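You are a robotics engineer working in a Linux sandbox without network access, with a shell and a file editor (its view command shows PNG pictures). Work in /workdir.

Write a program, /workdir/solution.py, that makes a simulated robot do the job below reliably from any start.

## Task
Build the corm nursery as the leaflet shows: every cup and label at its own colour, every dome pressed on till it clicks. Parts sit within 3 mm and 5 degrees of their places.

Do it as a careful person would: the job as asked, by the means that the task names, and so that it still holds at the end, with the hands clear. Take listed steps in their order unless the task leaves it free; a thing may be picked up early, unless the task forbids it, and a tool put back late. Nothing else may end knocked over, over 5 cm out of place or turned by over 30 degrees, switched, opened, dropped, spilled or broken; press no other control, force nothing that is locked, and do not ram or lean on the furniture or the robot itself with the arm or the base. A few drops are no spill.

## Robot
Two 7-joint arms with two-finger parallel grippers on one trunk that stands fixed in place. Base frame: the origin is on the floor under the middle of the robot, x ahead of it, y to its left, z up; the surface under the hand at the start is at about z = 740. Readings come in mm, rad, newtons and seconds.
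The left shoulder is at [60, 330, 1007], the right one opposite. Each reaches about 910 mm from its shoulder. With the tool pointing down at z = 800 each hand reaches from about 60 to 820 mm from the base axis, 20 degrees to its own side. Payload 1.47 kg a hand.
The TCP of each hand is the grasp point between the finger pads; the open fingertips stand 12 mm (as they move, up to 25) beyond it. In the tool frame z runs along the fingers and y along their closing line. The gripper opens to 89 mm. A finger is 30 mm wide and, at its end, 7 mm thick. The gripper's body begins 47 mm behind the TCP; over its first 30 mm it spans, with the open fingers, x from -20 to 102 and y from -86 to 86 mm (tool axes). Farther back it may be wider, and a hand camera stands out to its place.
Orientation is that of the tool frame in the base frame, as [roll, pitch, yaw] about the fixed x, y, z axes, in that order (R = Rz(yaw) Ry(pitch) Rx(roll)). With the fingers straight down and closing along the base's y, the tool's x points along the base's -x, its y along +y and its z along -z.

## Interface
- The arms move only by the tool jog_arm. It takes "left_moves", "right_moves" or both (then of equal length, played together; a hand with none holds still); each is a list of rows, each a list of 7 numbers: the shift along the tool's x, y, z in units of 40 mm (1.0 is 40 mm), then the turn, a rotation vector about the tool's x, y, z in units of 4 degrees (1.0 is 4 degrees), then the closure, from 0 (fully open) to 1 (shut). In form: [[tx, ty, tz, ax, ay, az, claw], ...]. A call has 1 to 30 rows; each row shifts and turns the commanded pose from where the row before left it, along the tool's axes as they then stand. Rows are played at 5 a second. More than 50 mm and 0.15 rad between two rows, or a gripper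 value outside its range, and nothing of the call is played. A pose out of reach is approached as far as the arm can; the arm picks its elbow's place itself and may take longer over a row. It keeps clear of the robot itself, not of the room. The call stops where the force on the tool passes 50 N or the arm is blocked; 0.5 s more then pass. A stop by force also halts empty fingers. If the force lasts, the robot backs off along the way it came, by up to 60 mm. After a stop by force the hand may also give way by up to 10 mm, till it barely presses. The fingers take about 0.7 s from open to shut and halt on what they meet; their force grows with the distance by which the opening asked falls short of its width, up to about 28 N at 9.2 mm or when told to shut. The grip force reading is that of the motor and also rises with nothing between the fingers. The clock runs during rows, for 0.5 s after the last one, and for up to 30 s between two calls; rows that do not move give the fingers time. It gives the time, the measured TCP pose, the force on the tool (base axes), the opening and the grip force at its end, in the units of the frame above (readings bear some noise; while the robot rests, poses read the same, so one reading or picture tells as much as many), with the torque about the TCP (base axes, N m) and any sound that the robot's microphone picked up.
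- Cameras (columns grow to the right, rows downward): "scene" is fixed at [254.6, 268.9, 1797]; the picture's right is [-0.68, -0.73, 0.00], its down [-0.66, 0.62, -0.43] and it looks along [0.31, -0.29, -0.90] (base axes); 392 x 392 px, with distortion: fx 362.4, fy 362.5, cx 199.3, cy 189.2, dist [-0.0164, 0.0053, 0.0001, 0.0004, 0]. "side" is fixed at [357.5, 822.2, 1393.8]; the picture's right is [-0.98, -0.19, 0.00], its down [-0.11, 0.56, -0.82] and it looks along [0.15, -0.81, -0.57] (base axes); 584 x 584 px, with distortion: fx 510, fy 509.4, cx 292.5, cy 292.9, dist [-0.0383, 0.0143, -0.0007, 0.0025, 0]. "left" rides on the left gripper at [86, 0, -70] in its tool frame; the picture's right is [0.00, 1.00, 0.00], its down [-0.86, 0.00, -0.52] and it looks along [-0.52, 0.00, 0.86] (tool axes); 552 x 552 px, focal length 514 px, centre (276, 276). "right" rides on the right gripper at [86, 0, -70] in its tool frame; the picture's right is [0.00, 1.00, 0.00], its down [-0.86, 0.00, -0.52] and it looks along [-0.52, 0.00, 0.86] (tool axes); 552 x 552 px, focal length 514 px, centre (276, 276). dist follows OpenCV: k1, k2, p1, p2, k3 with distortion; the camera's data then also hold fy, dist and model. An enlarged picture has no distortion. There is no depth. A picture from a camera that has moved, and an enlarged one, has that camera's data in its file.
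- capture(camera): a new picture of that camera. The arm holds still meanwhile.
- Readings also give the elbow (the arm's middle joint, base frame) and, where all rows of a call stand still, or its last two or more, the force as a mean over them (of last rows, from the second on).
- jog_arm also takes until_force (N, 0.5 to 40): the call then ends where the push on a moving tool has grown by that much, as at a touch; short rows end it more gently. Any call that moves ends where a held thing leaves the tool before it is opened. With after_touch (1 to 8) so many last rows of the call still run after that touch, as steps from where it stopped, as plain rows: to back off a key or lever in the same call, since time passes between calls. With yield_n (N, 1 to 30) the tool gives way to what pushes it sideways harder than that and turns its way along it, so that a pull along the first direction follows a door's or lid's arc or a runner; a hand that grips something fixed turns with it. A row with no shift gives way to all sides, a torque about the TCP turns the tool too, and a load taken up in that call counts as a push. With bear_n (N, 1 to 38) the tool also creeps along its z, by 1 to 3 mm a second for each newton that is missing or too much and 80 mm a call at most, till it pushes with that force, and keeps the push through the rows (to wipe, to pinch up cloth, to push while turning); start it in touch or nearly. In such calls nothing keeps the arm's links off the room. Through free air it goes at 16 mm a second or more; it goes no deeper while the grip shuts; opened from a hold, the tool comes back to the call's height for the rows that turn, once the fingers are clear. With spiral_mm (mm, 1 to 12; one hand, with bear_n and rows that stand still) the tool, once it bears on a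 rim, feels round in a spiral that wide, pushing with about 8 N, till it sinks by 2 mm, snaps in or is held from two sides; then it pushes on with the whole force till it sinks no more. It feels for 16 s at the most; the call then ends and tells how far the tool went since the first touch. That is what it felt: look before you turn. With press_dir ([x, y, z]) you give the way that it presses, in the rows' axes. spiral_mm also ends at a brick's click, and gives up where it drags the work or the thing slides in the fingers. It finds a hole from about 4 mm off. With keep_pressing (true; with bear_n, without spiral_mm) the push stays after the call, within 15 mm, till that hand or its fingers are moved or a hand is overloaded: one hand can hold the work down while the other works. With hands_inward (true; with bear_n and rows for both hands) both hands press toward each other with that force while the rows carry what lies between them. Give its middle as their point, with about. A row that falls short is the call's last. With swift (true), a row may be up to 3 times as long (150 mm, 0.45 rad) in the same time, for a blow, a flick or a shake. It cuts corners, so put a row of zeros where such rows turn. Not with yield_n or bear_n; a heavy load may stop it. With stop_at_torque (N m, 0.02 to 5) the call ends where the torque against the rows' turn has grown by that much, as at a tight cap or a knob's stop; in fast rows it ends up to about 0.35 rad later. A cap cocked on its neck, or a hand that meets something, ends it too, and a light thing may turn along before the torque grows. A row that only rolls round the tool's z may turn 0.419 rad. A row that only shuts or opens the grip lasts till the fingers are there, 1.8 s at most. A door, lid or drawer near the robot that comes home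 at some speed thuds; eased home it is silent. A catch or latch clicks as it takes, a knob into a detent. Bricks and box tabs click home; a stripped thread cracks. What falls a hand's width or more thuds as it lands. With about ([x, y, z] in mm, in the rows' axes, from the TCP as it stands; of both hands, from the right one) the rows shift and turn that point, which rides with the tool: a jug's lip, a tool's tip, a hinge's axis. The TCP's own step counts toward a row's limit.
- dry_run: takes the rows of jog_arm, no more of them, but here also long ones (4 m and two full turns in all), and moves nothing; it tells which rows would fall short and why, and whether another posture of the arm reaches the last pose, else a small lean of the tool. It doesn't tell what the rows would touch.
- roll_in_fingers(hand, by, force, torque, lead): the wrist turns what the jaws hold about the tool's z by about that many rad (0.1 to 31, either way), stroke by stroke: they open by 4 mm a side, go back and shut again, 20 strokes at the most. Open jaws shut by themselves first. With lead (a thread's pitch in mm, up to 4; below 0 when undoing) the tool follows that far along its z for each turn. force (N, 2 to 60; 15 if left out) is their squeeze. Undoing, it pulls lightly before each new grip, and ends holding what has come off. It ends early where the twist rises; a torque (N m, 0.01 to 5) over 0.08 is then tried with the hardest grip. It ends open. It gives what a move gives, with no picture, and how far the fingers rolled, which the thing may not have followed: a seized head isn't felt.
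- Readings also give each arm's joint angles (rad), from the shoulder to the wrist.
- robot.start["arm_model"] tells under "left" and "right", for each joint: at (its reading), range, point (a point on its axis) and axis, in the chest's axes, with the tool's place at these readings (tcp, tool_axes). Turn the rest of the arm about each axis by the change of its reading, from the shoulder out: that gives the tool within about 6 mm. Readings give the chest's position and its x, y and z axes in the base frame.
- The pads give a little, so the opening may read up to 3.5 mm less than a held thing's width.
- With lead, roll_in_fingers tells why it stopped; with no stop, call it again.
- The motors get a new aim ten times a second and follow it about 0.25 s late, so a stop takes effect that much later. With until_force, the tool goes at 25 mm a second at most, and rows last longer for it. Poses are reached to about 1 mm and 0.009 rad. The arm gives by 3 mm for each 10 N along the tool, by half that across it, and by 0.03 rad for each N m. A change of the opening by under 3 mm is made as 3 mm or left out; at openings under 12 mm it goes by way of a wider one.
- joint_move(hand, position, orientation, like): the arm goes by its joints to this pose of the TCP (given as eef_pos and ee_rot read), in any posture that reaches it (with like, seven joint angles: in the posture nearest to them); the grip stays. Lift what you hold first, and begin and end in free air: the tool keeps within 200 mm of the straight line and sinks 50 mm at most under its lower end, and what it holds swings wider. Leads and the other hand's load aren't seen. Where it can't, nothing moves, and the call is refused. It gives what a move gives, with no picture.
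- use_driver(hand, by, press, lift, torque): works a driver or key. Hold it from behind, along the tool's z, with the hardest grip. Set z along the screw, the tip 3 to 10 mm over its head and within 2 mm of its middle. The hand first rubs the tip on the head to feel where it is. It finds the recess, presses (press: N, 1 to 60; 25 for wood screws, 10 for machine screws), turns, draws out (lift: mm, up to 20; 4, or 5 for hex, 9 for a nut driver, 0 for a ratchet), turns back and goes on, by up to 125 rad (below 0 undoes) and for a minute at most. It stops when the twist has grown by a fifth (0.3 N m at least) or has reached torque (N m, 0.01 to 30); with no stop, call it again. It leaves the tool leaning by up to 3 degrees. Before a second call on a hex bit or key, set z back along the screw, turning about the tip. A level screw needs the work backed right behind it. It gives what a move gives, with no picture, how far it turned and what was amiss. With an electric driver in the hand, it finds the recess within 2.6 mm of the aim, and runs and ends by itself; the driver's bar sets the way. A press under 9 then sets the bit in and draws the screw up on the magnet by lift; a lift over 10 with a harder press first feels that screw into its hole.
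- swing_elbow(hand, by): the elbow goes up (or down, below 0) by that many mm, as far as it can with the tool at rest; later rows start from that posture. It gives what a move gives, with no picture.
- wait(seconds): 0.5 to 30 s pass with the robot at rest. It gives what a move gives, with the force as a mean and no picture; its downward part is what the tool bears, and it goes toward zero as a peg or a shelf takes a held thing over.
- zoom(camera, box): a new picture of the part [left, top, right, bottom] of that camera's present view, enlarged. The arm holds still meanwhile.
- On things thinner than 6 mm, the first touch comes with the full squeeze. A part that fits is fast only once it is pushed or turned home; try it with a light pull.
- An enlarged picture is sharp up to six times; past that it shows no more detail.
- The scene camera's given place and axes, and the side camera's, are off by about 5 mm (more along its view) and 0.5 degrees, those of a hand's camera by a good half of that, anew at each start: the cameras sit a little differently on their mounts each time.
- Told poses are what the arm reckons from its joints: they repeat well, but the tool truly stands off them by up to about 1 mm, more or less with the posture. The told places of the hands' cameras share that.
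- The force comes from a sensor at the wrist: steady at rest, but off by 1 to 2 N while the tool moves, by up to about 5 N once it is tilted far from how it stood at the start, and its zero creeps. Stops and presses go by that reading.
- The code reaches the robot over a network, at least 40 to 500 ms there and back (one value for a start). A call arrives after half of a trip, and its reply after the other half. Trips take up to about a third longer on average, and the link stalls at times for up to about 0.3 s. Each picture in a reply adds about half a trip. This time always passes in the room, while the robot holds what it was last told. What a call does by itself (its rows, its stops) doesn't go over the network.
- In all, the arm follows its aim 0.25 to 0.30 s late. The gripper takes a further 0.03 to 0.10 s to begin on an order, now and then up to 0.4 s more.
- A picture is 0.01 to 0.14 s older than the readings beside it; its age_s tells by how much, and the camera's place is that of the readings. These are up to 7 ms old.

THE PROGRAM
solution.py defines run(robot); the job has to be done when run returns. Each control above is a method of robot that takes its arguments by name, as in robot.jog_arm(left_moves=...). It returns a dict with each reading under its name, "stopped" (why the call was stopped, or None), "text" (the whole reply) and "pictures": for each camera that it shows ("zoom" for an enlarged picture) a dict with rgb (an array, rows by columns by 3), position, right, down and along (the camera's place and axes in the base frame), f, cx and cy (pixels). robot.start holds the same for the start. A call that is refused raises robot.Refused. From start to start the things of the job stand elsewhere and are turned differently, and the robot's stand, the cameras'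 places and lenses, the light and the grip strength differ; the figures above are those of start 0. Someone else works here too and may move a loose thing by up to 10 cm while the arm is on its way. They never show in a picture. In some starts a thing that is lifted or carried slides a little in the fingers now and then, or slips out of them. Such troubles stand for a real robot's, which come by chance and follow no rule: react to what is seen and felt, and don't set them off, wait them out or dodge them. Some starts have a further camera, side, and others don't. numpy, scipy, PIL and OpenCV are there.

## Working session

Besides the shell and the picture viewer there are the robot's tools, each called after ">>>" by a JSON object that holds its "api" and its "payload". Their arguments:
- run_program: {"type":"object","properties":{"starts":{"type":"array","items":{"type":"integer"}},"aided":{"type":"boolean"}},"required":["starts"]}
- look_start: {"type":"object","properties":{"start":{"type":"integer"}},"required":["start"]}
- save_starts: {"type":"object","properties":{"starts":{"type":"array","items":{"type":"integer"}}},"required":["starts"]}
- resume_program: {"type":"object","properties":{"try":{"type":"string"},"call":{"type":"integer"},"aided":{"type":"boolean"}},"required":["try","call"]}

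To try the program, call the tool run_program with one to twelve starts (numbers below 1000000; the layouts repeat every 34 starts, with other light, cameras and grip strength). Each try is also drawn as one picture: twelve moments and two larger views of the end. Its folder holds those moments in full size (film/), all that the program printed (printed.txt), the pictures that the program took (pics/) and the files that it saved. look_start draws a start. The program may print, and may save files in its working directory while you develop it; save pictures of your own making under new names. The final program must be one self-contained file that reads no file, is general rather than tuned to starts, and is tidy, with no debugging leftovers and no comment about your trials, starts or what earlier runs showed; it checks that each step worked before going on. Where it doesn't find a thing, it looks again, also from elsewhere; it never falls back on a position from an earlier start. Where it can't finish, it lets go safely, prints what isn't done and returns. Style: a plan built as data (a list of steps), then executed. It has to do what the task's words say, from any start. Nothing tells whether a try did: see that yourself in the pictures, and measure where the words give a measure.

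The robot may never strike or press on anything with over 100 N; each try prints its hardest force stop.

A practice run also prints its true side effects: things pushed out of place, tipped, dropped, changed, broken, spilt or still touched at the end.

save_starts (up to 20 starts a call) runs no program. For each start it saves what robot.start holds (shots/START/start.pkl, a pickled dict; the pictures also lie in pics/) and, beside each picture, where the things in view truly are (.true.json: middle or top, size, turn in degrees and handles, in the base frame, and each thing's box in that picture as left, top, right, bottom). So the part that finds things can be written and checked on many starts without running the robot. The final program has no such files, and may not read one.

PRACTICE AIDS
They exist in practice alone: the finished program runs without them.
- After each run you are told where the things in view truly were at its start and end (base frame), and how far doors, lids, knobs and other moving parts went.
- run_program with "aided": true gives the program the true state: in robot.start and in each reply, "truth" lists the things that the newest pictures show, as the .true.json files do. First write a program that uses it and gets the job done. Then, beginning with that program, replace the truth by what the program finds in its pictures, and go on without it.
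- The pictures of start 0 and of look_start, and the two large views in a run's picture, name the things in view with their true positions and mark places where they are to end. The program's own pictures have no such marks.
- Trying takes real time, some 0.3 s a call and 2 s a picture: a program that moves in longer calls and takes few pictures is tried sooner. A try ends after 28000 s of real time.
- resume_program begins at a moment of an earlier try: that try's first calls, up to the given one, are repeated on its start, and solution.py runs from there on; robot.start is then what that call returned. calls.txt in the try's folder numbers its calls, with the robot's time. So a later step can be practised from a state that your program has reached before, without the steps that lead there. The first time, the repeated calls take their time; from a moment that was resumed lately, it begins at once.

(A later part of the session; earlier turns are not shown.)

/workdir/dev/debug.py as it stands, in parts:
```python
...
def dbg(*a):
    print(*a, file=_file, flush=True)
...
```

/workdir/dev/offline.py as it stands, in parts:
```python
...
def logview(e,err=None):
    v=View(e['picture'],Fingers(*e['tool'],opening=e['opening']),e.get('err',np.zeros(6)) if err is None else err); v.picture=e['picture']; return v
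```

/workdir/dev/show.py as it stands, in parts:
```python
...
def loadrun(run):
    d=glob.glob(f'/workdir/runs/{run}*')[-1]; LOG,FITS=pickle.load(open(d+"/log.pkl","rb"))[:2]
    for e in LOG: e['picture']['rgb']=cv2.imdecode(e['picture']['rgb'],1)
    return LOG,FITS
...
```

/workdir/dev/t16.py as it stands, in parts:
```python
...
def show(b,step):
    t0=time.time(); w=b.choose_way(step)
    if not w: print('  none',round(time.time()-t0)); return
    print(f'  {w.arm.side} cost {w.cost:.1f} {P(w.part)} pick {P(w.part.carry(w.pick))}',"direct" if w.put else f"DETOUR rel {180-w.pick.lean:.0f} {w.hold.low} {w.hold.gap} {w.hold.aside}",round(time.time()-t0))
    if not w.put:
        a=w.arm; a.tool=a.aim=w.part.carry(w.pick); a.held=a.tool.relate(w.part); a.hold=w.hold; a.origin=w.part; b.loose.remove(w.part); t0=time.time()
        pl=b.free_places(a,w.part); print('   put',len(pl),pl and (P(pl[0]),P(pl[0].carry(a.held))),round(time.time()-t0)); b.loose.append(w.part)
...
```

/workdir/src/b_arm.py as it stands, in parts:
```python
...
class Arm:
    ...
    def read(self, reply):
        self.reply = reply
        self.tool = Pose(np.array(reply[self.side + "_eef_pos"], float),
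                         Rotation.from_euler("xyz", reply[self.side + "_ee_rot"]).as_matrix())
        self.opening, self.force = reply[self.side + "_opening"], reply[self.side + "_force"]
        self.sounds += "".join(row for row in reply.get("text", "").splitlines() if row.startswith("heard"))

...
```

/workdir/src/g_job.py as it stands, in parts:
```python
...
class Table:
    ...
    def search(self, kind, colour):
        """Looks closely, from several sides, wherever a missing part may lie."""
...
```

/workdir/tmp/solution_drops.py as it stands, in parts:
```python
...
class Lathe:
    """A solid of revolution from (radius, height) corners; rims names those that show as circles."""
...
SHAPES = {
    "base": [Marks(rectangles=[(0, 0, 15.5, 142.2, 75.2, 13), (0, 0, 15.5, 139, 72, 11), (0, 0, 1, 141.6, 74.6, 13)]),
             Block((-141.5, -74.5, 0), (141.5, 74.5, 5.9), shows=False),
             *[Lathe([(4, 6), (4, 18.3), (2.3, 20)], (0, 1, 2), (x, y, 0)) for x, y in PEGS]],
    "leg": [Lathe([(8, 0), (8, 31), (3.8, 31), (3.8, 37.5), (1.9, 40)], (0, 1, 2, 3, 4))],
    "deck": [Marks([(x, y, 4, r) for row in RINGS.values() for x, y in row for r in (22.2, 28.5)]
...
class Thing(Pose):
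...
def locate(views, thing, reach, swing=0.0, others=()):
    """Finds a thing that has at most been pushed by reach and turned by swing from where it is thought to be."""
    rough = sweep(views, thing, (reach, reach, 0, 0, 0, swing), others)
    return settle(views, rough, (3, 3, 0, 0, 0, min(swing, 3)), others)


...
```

View /workdir/tmp/a.png

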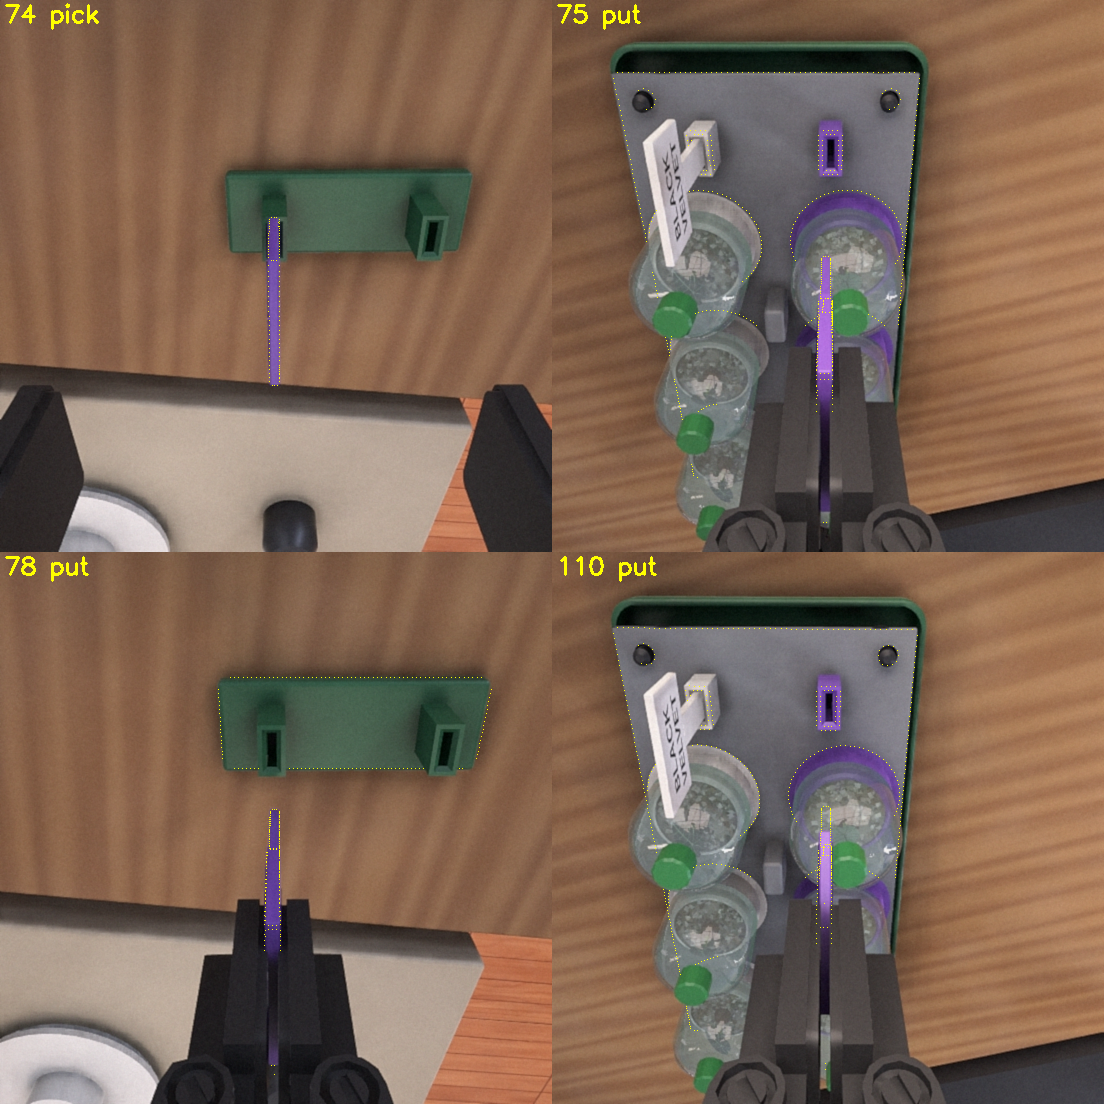

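```bash
cd /workdir; cat src/d_vision.py
```

```text
# ---------------------------------------------------------------- pictures and model fitting

FEWEST_POINTS = 14


def sample(image, pixels, border=cv2.BORDER_REPLICATE):
    """Reads an image at a table of (column, row) places."""
    grid = (pixels - 0.5).astype(np.float32)
    return cv2.remap(image, grid[..., 0], grid[..., 1], cv2.INTER_LINEAR, borderMode=border)


def mount_pose(error):
    """The camera in the tool's frame, given its mount's three shifts and three turns."""
    return CAMERA.carry(Pose(error[:3], Rotation.from_rotvec(np.radians(error[3:])).as_matrix()))


class View:
    """A hand camera's picture, with the pose that the hand had."""

    def __init__(self, picture, hand, mount_error):
        self.hand, self.f, self.centre = hand, picture["f"], vec(picture["cx"], picture["cy"])
        self.size = vec(*picture["rgb"].shape[1::-1])
        self.light = np.log(picture["rgb"].astype(np.float32) + 16.0)
        self.grey = self.light.mean(2)
        self.slopes, self.shades, self.greenness, self.bright = {}, None, None, None
        self.set_mount(mount_error)
        self.free = 1 - self.cover(hand.point(finger.skin()) for finger in hand.shape)

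    def set_mount(self, error):
        camera = self.hand.carry(mount_pose(error))
        self.eye, self.axes = camera.place, camera.axes

    def project(self, points):
        seen = (points - self.eye) @ self.axes
        return self.centre + self.f * seen[..., :2] / np.maximum(seen[..., 2:], 1.0)

    def cover(self, clouds):
        """A mask of the pixels within the hull of any of the clouds of points."""
        mask = np.zeros(self.grey.shape, np.float32)
        for points in clouds:
            pixels = np.clip(self.project(points), -3000, 3000).astype(np.int32)
            cv2.fillConvexPoly(mask, cv2.convexHull(pixels), 1.0)
        return mask

    def pixels_per_mm(self, point):
        return self.f / max((point - self.eye) @ self.axes[:, 2], 30.0)

    def shows(self, points, others=(), border=3.0):
        """Which of the points are in the picture and hidden by neither the fingers nor the others."""
        pixels = self.project(points)
        seen = ((pixels > border) & (pixels < self.size - border)).all(1)
        for thing in (self.hand, *others):
            local, eye = thing.local(points), thing.local(self.eye)
            for solid in thing.shape:
                seen[seen] = ~solid.hides(local[seen], eye)
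        return seen

    def mean_at(self, image, points, others=()):
        """The image's mean over those of the points that are in view."""
        seen = self.shows(points, others)
        return sample(image, self.project(points[seen])[None])[0].mean(0) if seen.any() else 0 * image[0, 0]

    def edge_strength(self, pixels, normals, blur):
        """How strong an edge runs across the normals, in units of the picture's usual slope."""
        if blur not in self.slopes:
            soft = cv2.GaussianBlur(self.light, (0, 0), blur)
            du, dv = cv2.Scharr(soft, cv2.CV_32F, 1, 0) / 32, cv2.Scharr(soft, cv2.CV_32F, 0, 1) / 32
            tensor = np.dstack([(du * du).sum(2), (du * dv).sum(2), (dv * dv).sum(2)])
            self.slopes[blur] = tensor / max(np.median(tensor[..., 0] + tensor[..., 2]), 2e-5 / blur ** 2)
        uu, uv, vv = np.moveaxis(sample(self.slopes[blur], pixels, cv2.BORDER_CONSTANT), -1, 0)
        u, v = normals[..., 0], normals[..., 1]
        across = u * u * uu + 2 * u * v * uv + v * v * vv
        return np.sqrt(np.maximum(across - 3 * (uu + vv - across), 0))

    def nearest_edges(self, points, normals, reach):
        """For each point, the place and the strength of the best edge within reach along its normal."""
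        offsets = np.arange(-reach - 0.25, reach + 0.3, 0.25)
        pixels = self.project(points)
        strength = self.edge_strength(pixels[:, None] + offsets[:, None] * normals[:, None], normals[:, None], 1.2)
        peaks = strength[:, 1:-1] * (strength[:, 1:-1] >= strength[:, :-2]) * (strength[:, 1:-1] > strength[:, 2:])
        best = np.argmax(peaks / (peaks + 4.0) * np.exp(-(offsets[1:-1] / reach) ** 2), 1)
        return pixels + offsets[1 + best, None] * normals, peaks[np.arange(len(best)), best]

    def outline(self, thing, others=(), gap=4.0, most=2000):
        """Points on the thing's visible edges, in its own frame, and the edges' normals in the picture."""
        eye = thing.local(self.eye)
        edges = [e for solid in thing.shape for e in solid.edges(eye, gap / self.pixels_per_mm(thing.place))]
        local, tangents = (np.vstack(part) for part in zip(*edges))
        seen = np.flatnonzero(self.shows(thing.point(local), (thing, *others)))
        seen = seen[np.linspace(0, len(seen) - 1, min(len(seen), most)).astype(int)]
        local, tangents = local[seen], tangents[seen]
        along = self.project(thing.point(local + 0.1 * tangents)) - self.project(thing.point(local))
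        return local, unit(along + 1e-9)[:, ::-1] * (1, -1)


def shifted(thing, change, frame, pivot):
    """The thing moved by three shifts and three turns (about pivot), given in frame."""
    swing = Rotation.from_rotvec(frame @ np.radians(change[3:])).as_matrix()
    return replace(thing, place=pivot + swing @ (thing.place - pivot) + frame @ change[:3], axes=swing @ thing.axes)


def sweep(views, thing, spans, others=(), frame=np.eye(3), pivot=None, step=1.5):
    """Tries the thing on a grid of poses, as wide as the six spans, and gives the best of them."""
    pivot = thing.place if pivot is None else pivot
    outlines = [(view, *view.outline(thing, others, gap=max(6.0, 1.5 * step), most=260 // len(views))) for view in views]
    count = sum(len(local) for _, local, _ in outlines)
    if count < FEWEST_POINTS:
        return replace(thing, match=0.0)
    lever = np.mean(np.linalg.norm(thing.point(np.vstack([local for _, local, _ in outlines])) - pivot, axis=1))
    travel = np.array(spans, float) * views[0].pixels_per_mm(pivot) * np.repeat([1.0, np.radians(lever)], 3)
    while np.prod(2 * np.ceil(travel / step) + 1) > 9000:
        step *= 1.15
    axes = [np.linspace(-span, span, int(2 * np.ceil(t / step) + 1)) for span, t in zip(spans, travel)]
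    changes = np.stack(np.meshgrid(*axes, indexing="ij"), -1).reshape(-1, 6)
    swings = Rotation.from_rotvec(np.radians(changes[:, 3:]) @ frame.T).as_matrix().transpose(0, 2, 1)
    score = np.zeros(len(changes))
    for view, local, normals in (outline for outline in outlines if len(outline[1])):
        points = pivot + (thing.point(local) - pivot) @ swings + (changes[:, :3] @ frame.T)[:, None]
        strength = view.edge_strength(view.project(points), normals, max(1.0, round(step * 1.2) / 2))
        score += (strength / (strength + 4.0)).sum(1) / count
    return replace(shifted(thing, changes[np.argmax(score)], frame, pivot), match=float(score.max()))


def settle(views, thing, play, others=(), frame=np.eye(3), pivot=None):
    """Draws the thing's edges onto those in the pictures, within the play of its six freedoms.

    The result's match is the share of its visible edges that the pictures bear out.
    """
    pivot = thing.place if pivot is None else pivot
    stiffness = 4.0 / np.maximum(np.array(play, float), 1e-4) ** 2
    change, now = np.zeros(6), thing
    for reach in (6.0, 4.0, 3.0, 2.0, 2.0):
        outlines = [(view, *view.outline(now, others)) for view in views]
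        if sum(len(local) for _, local, _ in outlines) < FEWEST_POINTS:
            return replace(thing, match=0.0)
        edges = [(view, local, normals, *view.nearest_edges(now.point(local), normals, reach))
                 for view, local, normals in outlines if len(local)]
        for _ in range(4):
            normal, pull, borne = np.diag(stiffness), -stiffness * change, []
            for view, local, normals, aims, found in edges:
                points = now.point(local)
                pixels = view.project(points)
                miss = ((aims - pixels) * normals).sum(1)
                slope = np.stack([((view.project(points + 0.01 * a) - pixels) * normals).sum(1) / 0.01 for a in frame.T], 1)
                jacobian = np.c_[slope, np.radians(np.cross((points - pivot) @ frame - change[:3], slope))]
                weight = found ** 2 / (found ** 2 + 9.0) / (1 + (3 * miss / reach) ** 2) ** 2
                normal, pull = normal + jacobian.T @ (jacobian * weight[:, None]), pull + jacobian.T @ (weight * miss)
                borne.extend((found > 2.0) & (np.abs(miss) < 1.5))
            change = change + np.linalg.solve(normal, pull)
            now = shifted(thing, change, frame, pivot)
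    return replace(now, match=float(np.mean(borne)))


def locate(views, thing, reach, swing=0.0, others=()):
    """Finds a thing that has at most been pushed by reach and turned by swing from where it is thought to be."""
    rough = sweep(views, thing, (reach, reach, 0, 0, 0, swing), others)
    return settle(views, rough, (3, 3, 0, 0, 0, min(swing, 3)), others)


def measure_mount(views, deck):
    """The error of a camera's mount, from the deck as it shows in pictures from several sides."""
    seen = []
    for view in views:
        fit = sweep([view], deck, (9, 9, 0, 0, 0, 3))
        for _ in range(2):
            fit = settle([view], fit, (8, 8, 8, 1.5, 1.5, 2))
        if fit.match > 0.5:
            seen.append((view.hand, Pose(view.eye, view.axes).relate(fit)))
    if len(seen) < 3:
        raise Trouble("the deck doesn't show well enough to measure the camera's mount")

    def misses(values):
        truly = Pose(vec(*values[6:8], deck.place[2]), turn(UP, values[8]))
        terms = [values[:3] / (2, 2, 4), values[3:6] / 0.4]
        for hand, fit in seen:
            miss = truly.relate(hand.carry(mount_pose(values[:6])).carry(fit))
            terms += [miss.place / 0.5, np.degrees(Rotation.from_matrix(miss.axes).as_rotvec()) / (0.15, 0.1, 0.08)]
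        return np.concatenate(terms)

    return least_squares(misses, np.r_[np.zeros(6), deck.place[:2], deck.yaw], loss="soft_l1", f_scale=2.0).x[:6]
```

```bash
cd /workdir; cat > dev/t29.py <<'E'
import re,glob,numpy as np
pat=re.compile(r'fit v(\d+) (\w+) \(([-\d.]+) ([-\d.]+) ([-\d.]+) yaw ([-\d.]+) lean ([-\d.]+)\) d \[(.*?)\] r \[(.*?)\] m ([\d.]+)')
seatz={'leg':746,'deck':777,'cup':753,'dome':794,'label':781}
rows=[]
for f in sorted(glob.glob('runs/0[123]*/dbg.txt')):
    L=open(f).read().split('\n'); 
    for i,l in enumerate(L):
        if l.startswith('put') and not L[i-1].startswith('set_down'):
            j=i+1
            while j<len(L) and not L[j].startswith('  look'): j+=1
            if j+2>=len(L): continue
            a,b=pat.search(L[j+1]),pat.search(L[j+2])
            if not a or not b or a[2]!=b[2]: continue
            tool=np.array(re.search(r'\(([-\d.]+) ([-\d.]+) ([-\d.]+)',L[j]).groups(),float)
            A,B=[np.array([m[3],m[4],m[5]],float) for m in (a,b)]
            ma,mb=float(a[10]),float(b[10]); ch=mb>ma+.12
            k=j+3; z=None; n=0
            while k<len(L) and L[k].startswith('    '):
                m=re.search(r'bear\d+ \(([-\d.]+) ([-\d.]+) ([-\d.]+)',L[k])
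                if m: z=float(m[3]); n+=1
                k+=1
            if z is None: res=np.nan
            else: res=z-(tool[2]-(B if ch else A)[2])-seatz[a[2]]
            rows.append((a[2],res))
            if ch or not abs(res-{'dome':1.5}.get(a[2],0))<1.8 or np.abs(np.array(a[8].split(),float)).max()>1.2:
                print(f[5:16],a[1],a[2],'kept',a[8],a[9],ma,'slid' if ch else '',*( [(B-A).round(1),b[7],mb] if ch else []),'res %.1f'%res,n)
for k in seatz:
    r=np.array([x for n,x in rows if n==k]); print(k,len(r),np.nanpercentile(r,[2,10,50,90,98]).round(1))
E
python3 dev/t29.py | cut -c1-150 | tail -70
```

```text
020_start52 147 dome kept  0.1 -0.6  0.4 0.5 0.3 0.  0.69  res -1.0 2
020_start54 92 dome kept -0.3 -0.4  0.4  0.3  0.2 -0.  0.62  res -0.4 2
021_start52 103 dome kept  0.3 -0.1  0.2 -0.   0.4  0.  0.69  res -0.4 2
021_start52 109 dome kept -0.1  0.2  0.2 -0.4  0.3 -0.  0.76  res -0.8 2
021_start52 125 dome kept  0.4 -0.5 -0.  0.3 0.3 0.  0.68  res -0.5 2
021_start52 128 dome kept -0.2 -0.2  0.6 0.1 0.2 0.  0.77  res -0.6 2
021_start52 131 dome kept -0.1 -0.5  0.1  0.3  0.3 -0.  0.73  res -0.8 2
021_start53 164 dome kept -0.1 -0.5  0.1  0.4  0.3 -0.  0.56  res -0.4 2
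021_start53 167 dome kept -0.3 -0.2  0.  0. 0. 0. 0.55  res -0.7 2
021_start53 170 dome kept  0.3 -0.1  0.4 -0.   0.3 -0.  0.5  res -0.5 2
021_start53 223 dome kept  0.3 -0.6 -0.2  0.4  0.2 -0.  0.77  res -0.6 2
021_start53 252 dome kept  0.2 -0.4  0.2 0.2 0.2 0.  0.75  res -0.3 2
021_start55 71 dome kept -0.5 -0.4  0.4  0.1  0.4 -0.  0.71  res -0.9 2
021_start55 74 dome kept -0.4 -0.   0.4 -0.1  0.1 -0.  0.66  res -0.6 2
021_start55 80 dome kept  0.2 -0.5  0.3 0.1 0.4 0.  0.58  res -0.7 2
021_start55 83 dome kept 0.3 0.2 0.3 -0.1  0.4  0.  0.63  res -0.6 2
025_start64 54 dome kept  0.3 -0.7  0.1  0.5  0.4 -0.  0.58  res -0.5 2
025_start65 42 cup kept -1.3 -0.1  0.6  0.3 -0.3  0.  0.67  res -1.0 1
025_start65 54 dome kept -0.3  0.5  0.3 -0.3 -0.2 -0.  0.68  res 4.2 1
025_start65 58 dome kept -0.5  0.1  1.5  0.   0.5 -0.  0.66  res -1.1 2
025_start66 58 dome kept -0.6 -0.2  0.5  0.1 -0.1  0.  0.66  res -0.6 2
025_start66 77 dome kept -0.3 -0.2  0.2  0.1  0.2 -0.  0.69  res -0.5 2
025_start66 80 dome kept -0.   0.4 -0.1 -0.5  0.3  0.  0.75  res -0.3 2
025_start66 83 dome kept  0.2 -0.3  0.6 0.2 0.6 0.  0.73  res -0.8 2
025_start66 86 dome kept -0.1 -0.4  0.3  0.3  0.2 -0.  0.59  res -0.5 2
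025_start67 54 dome kept -0.3 -0.2  1.1  0.2  0.3 -0.  0.7  res -1.3 2
025_start67 57 dome kept -0.2 -0.2  0.3  0.3  0.2 -0.  0.69  res -0.6 2
025_start67 60 dome kept 0.5 0.6 0.5 -0.4  0.7 -0.  0.72  res -0.6 2
025_start67 63 dome kept 0.1 0.6 0.2 -0.4  0.5  0.  0.69  res -0.7 2
025_start67 69 dome kept  0.1  0.6 -0.1 -0.4  0.4  0.  0.62  res -0.6 2
025_start68 86 dome kept -0.1 -0.3 -0.   0.3  0.  -0.  0.68  res -1.1 2
025_start68 89 dome kept -0.3  0.7 -0.3 -0.6  0.   0.  0.6  res -1.1 2
025_start68 92 dome kept -0.  -0.3  0.1  0.3  0.3 -0.  0.56  res -0.8 2
025_start68 95 dome kept -0.   0.6 -0.4 -0.6  0.   0.  0.63  res -0.7 2
025_start68 98 dome kept -0.   0.1  0.5 -0.   0.3 -0.  0.73  res -0.9 2
025_start68 101 dome kept  0.2 -0.1  0.1  0.2  0.2 -0.  0.66  res -0.9 2
025_start68 104 label kept -1.4  0.1 -0.4  0.3 -0.7  0.  0.95  res 0.3 2
025_start69 54 dome kept  0.1 -0.7  0.4 0.3 0.3 0.  0.58  res -0.8 2
025_start69 70 dome kept  0.3 -0.7  0.4 0.3 0.4 0.  0.63  res -0.7 2
025_start69 73 dome kept  0.3 -0.3  0.3  0.   0.2 -0.  0.73  res -0.4 2
025_start70 87 dome kept -0.1 -0.6  0.2 0.4 0.2 0.  0.77  res -0.6 2
025_start70 93 dome kept  0.1 -0.1  0.1  0.1  0.3 -0.  0.61  res -0.6 2
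025_start70 96 dome kept  0.2 -0.1  0.1  0.2  0.2 -0.  0.74  res -0.5 2
025_start70 122 dome kept -0.9  0.1  0.4 -0.  -0.8 -0.  0.29  res nan 0
025_start71 58 dome kept -0.7 -0.7  0.6 0.5 0.3 0.  0.6  res -1.5 2
025_start71 61 dome kept  0.1 -0.8  0.4 0.5 0.4 0.  0.62  res -1.3 2
025_start71 64 dome kept -0.2 -0.4  0.5  0.1  0.3 -0.  0.67  res -1.2 2
025_start71 67 dome kept -0.2 -0.6 -0.2  0.3  0.2 -0.  0.47  res -0.7 2
025_start71 70 dome kept  0.  -0.2  0.4 -0.   0.2  0.  0.62  res -0.7 2
031_start72 48 cup kept 1.2 0.2 0.  -0.  1.  0. 0.38 slid [-1.6  1.3 -4. ] 0.4 0.84 res -0.7 1
031_start72 54 dome kept -0.2 -0.4  0.1  0.2  0.3 -0.  0.63  res -0.4 2
031_start72 57 dome kept -0.1 -0.   0.4  0.   0.2 -0.  0.71  res -0.5 2
031_start72 60 dome kept -0.5 -0.4  0.5 0.2 0.1 0.  0.69  res -0.4 2
031_start72 69 dome kept  1.7 -0.4  0.4 0.3 0.4 0.  0.82  res 0.0 2
031_start77 54 dome kept 0.1 0.2 0.3 -0.4  0.3  0.  0.59  res -0.8 2
031_start77 57 dome kept  0.1 -0.6  0.1 0.5 0.2 0.  0.61  res -1.0 2
031_start77 60 dome kept  0.2 -0.3  0.6 0.  0.2 0.  0.63  res -1.3 2
031_start77 63 dome kept -0.1 -0.6  0.4  0.4  0.2 -0.  0.55  res -0.8 2
031_start77 69 dome kept  0.  -0.7  0.1  0.4 -0.1 -0.  0.66  res -0.7 2
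031_start77 75 label kept -0.  -0.1 -0.3  0.1 -0.   0.  0.92  res 3.0 3
031_start77 110 label kept -0.1 -0.3 -0.1  0.2 -0.1  0.  0.4 slid [-20.    6.1  -7.7] 11.6 0.78 res 3.9 2
031_start78 77 dome kept  0.3  0.3 -0.4 -0.3  0.4  0.  0.7  res -0.6 2
031_start78 83 dome kept -0.5 -0.5  0.4  0.4  0.3 -0.  0.65  res -0.7 2
031_start78 86 dome kept -0.2 -0.3  0.  0.2 0.1 0.  0.88  res -0.5 2
031_start78 92 label kept -1.5  0.1  0.  -0.  -0.6  0.  0.94  res -0.4 2
leg 144 [-1.2 -1.  -0.6 -0.1  0.2]
deck 30 [-0.6 -0.4 -0.2  0.2  0.5]
cup 159 [-0.8 -0.6 -0.3  0.   0.1]
dome 112 [-1.3 -1.  -0.5  0.1  0.3]
label 23 [-0.3 -0.2  0.3  1.   3.6]
```

```bash
cd /workdir; sed -i "s/{'dome':1.5}/{'dome':-0.3}/" dev/t29.py; python3 dev/t29.py | cut -c1-150 | tail -50
```

```text
016_start46 23 leg kept  0.08 -0.13  0.21 0.06 0.14 0.   0.83  res nan 0
016_start46 26 leg kept  0.21 -0.02  0.46 -0.19  0.15 -0.   0.79  res nan 0
016_start46 29 deck kept -0.01  0.14  0.26 0.08 0.07 0.02 0.88  res nan 0
016_start46 33 cup kept -0.6   0.11  0.05  0.04 -0.42  0.   0.66  res nan 0
016_start46 36 cup kept -0.48  0.15  0.38 -0.   -0.42 -0.   0.69  res nan 0
016_start46 39 cup kept -0.16 -0.06  0.5  -0.15 -0.58 -0.   0.73  res nan 0
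016_start46 42 cup kept -0.83  0.    0.42  0.18 -0.42  0.   0.76  res nan 0
016_start46 45 cup kept -0.76  0.09  0.26  0.08 -0.44  0.   0.82  res nan 0
016_start46 48 cup kept -0.43  0.07  0.29  0.15 -0.48  0.   0.81  res nan 0
016_start46 51 dome kept -0.29 -0.61  0.67 0.4  0.25 0.   0.68  res nan 0
016_start46 54 dome kept -0.3  -0.28  0.92 0.2  0.24 0.   0.71  res nan 0
016_start46 57 dome kept -0.23 -0.17  0.52  0.19  0.13 -0.   0.69  res nan 0
016_start46 60 dome kept  0.03 -0.5   0.58  0.27  0.18 -0.   0.56  res nan 0
016_start46 63 dome kept  0.44 -0.51  1.05  0.3   0.55 -0.   0.57  res nan 0
016_start46 66 dome kept  0.08 -0.28  0.57  0.27  0.11 -0.   0.61  res nan 0
016_start46 69 label kept  0.42 -0.15  0.02 0.21 0.14 0.   0.75 slid [-0.1  3.6  0.6] 1.0 0.97 res nan 0
016_start46 72 label kept  0.01  0.22 -0.15 -0.15 -0.03  0.   0.74  res nan 0
016_start47 17 leg kept -0.79 -0.17  1.12 -0.05 -0.19 -0.   0.81  res nan 0
016_start47 20 leg kept -0.57 -0.14  0.82 -0.06  0.12 -0.   0.73  res nan 0
016_start47 23 leg kept -0.38 -0.16  0.35  0.06 -0.04  0.   0.77  res nan 0
016_start47 26 leg kept -0.85 -0.31  0.64  0.28 -0.2   0.   0.8  res nan 0
016_start47 38 deck kept -0.46 -0.17  0.11  0.05 -0.04  0.01 0.89  res nan 0
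016_start48 17 leg kept -0.08 -0.46  0.   -0.13  0.02 -0.   0.54  res nan 0
016_start48 20 leg kept  0.12 -0.38 -0.24 -0.23  0.04 -0.   0.53  res nan 0
016_start48 23 leg kept -0.2  -0.48 -0.37 -0.08  0.21 -0.   0.55  res nan 0
016_start48 26 leg kept  0.01 -0.38 -0.02 -0.2  -0.07 -0.   0.51  res nan 0
016_start48 29 deck kept -0.27  0.14 -0.11 -0.02  0.05 -0.02 0.91  res nan 0
016_start48 34 cup kept -0.29  0.29 -0.11 -0.26 -0.38 -0.   0.73  res nan 0
016_start48 37 cup kept 0.17 0.11 0.17  0.07 -0.27  0.   0.75  res nan 0
016_start48 40 cup kept -0.67  0.2   0.04 -0.1  -0.34 -0.   0.74  res nan 0
016_start48 43 cup kept -0.56  0.04  0.07  0.11 -0.37 -0.   0.77  res nan 0
016_start48 55 cup kept -0.51  0.1   0.2   0.04 -0.38  0.   0.73  res nan 0
017_start43 41 cup kept -1.4  0.1  0.5  0.2 -0.3  0.  0.78  res -0.2 1
019_start44 135 cup kept -1.4  0.2  0.1  0.2 -1.   0.  0.79  res -0.3 1
020_start52 92 cup kept -0.5  0.2  0.5 -0.1 -0.1  0.  0.25 slid [-0.6  0.9 -3.7] 0.4 0.86 res -0.3 1
025_start65 42 cup kept -1.3 -0.1  0.6  0.3 -0.3  0.  0.67  res -1.0 1
025_start65 54 dome kept -0.3  0.5  0.3 -0.3 -0.2 -0.  0.68  res 4.2 1
025_start65 58 dome kept -0.5  0.1  1.5  0.   0.5 -0.  0.66  res -1.1 2
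025_start68 104 label kept -1.4  0.1 -0.4  0.3 -0.7  0.  0.95  res 0.3 2
025_start70 122 dome kept -0.9  0.1  0.4 -0.  -0.8 -0.  0.29  res nan 0
031_start72 48 cup kept 1.2 0.2 0.  -0.  1.  0. 0.38 slid [-1.6  1.3 -4. ] 0.4 0.84 res -0.7 1
031_start72 69 dome kept  1.7 -0.4  0.4 0.3 0.4 0.  0.82  res 0.0 2
031_start77 75 label kept -0.  -0.1 -0.3  0.1 -0.   0.  0.92  res 3.0 3
031_start77 110 label kept -0.1 -0.3 -0.1  0.2 -0.1  0.  0.4 slid [-20.    6.1  -7.7] 11.6 0.78 res 3.9 2
031_start78 92 label kept -1.5  0.1  0.  -0.  -0.6  0.  0.94  res -0.4 2
leg 144 [-1.2 -1.  -0.6 -0.1  0.2]
deck 30 [-0.6 -0.4 -0.2  0.2  0.5]
cup 159 [-0.8 -0.6 -0.3  0.   0.1]
dome 112 [-1.3 -1.  -0.5  0.1  0.3]
label 23 [-0.3 -0.2  0.3  1.   3.6]
```

```bash
cd /workdir; cat dev/show.py | head -40; cat > dev/t30.py <<'E'
exec(open('/workdir/dev/show.py').read().split("if __name__")[0])
SHAPES['cover']=[Lathe(s.corners,s.rims) for s in SHAPES['dome']]
for run in sys.argv[1:]:
    LOG,FITS=loadrun(run); out=[]
    for n,kind,place,axes,others,p0,a0 in FITS:
        if kind=='deck' and LOG[n]['stage']=='put' and sum(o[0]=='dome' for o in others)>=3:
            v=logview(LOG[n]); g=Thing(place+(2,-1,0),axes,'deck')
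            A=locate([v],g,6,2,[Thing(p,a,k) for k,p,a in others]); B=locate([v],g,6,2,[Thing(p,a,'cover' if k=='dome' else k) for k,p,a in others])
            out.append(f'{A.match:.2f}/{B.match:.2f}({np.linalg.norm(A.place-B.place):.1f})')
    print(run,*out[:9])
E
python3 dev/t30.py 025_start66 025_start67 025_start69 025_start71 031_start72 031_start77 031_start78
```

```text
exec(open('/workdir/dev/offline.py').read())
def loadrun(run):
    d=glob.glob(f'/workdir/runs/{run}*')[-1]; LOG,FITS=pickle.load(open(d+"/log.pkl","rb"))[:2]
    for e in LOG: e['picture']['rgb']=cv2.imdecode(e['picture']['rgb'],1)
    return LOG,FITS
def overlay(LOG,FITS,n,s=1,plain=False):
    v=logview(LOG[n]); im=cv2.resize(v.picture['rgb'][...,::-1],None,fx=s,fy=s,interpolation=cv2.INTER_CUBIC).copy()
    if im.mean()<90: im=np.clip(255*(im/255.)**0.75,0,255).astype(np.uint8)
    for k,kind,p,a,oth,p0,a0 in FITS:
        if k==n and not plain:
            try: draw(im,v,Thing(p,a,kind),[Thing(op,oa,ok) for ok,op,oa in oth],s=s)
            except Exception as e: print(e)
    cv2.putText(im,f'{n} {LOG[n]["stage"]}',(4,22),0,0.8,(0,255,255),2)
    return im
if __name__=='__main__' and len(sys.argv)>2:
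    LOG,FITS=loadrun(sys.argv[1]); ns=[int(x) for x in sys.argv[2].split(',')]
    cols=int(sys.argv[3]) if len(sys.argv)>3 else 3
    size=int(sys.argv[4]) if len(sys.argv)>4 else 552
    sheet([cv2.resize(overlay(LOG,FITS,n,plain=size<500),(size,size),interpolation=cv2.INTER_AREA) for n in ns],'/workdir/tmp/a.png',cols)
025_start66 0.95/0.99(0.0) 0.79/0.80(0.0) 0.75/0.77(0.6) 0.73/0.81(0.7) 0.82/0.85(0.2) 0.78/0.88(0.0)
025_start67 0.92/0.97(0.0) 0.76/0.80(0.1) 0.65/0.72(0.0) 0.70/0.78(0.0) 0.80/0.86(0.0) 0.74/0.81(0.0)
025_start69 0.94/0.99(0.0) 0.69/0.94(0.0) 0.72/0.93(0.0) 0.84/0.98(0.0) 0.67/0.77(0.1) 0.69/0.80(0.0)
025_start71 0.92/0.98(0.0) 0.74/0.78(0.1) 0.64/0.77(0.0) 0.67/0.80(0.0) 0.86/0.84(0.0) 0.78/0.91(0.0)
031_start72 0.93/0.98(0.0) 0.74/0.81(0.1) 0.75/0.86(0.5) 0.83/0.97(0.0) 0.81/0.91(0.0) 0.79/0.89(0.0) 0.76/0.86(0.0)
031_start77 0.88/0.99(0.0) 0.73/0.95(0.0) 0.78/0.98(0.0) 0.77/0.99(0.0) 0.58/0.66(0.3) 0.50/0.57(0.0) 0.47/0.52(0.1) 0.47/0.54(0.1) 0.63/0.74(0.0)
031_start78 0.94/0.97(0.1) 0.68/0.90(0.0) 0.70/0.99(0.0) 0.79/0.98(0.0) 0.63/0.73(0.0) 0.60/0.69(0.0)
```

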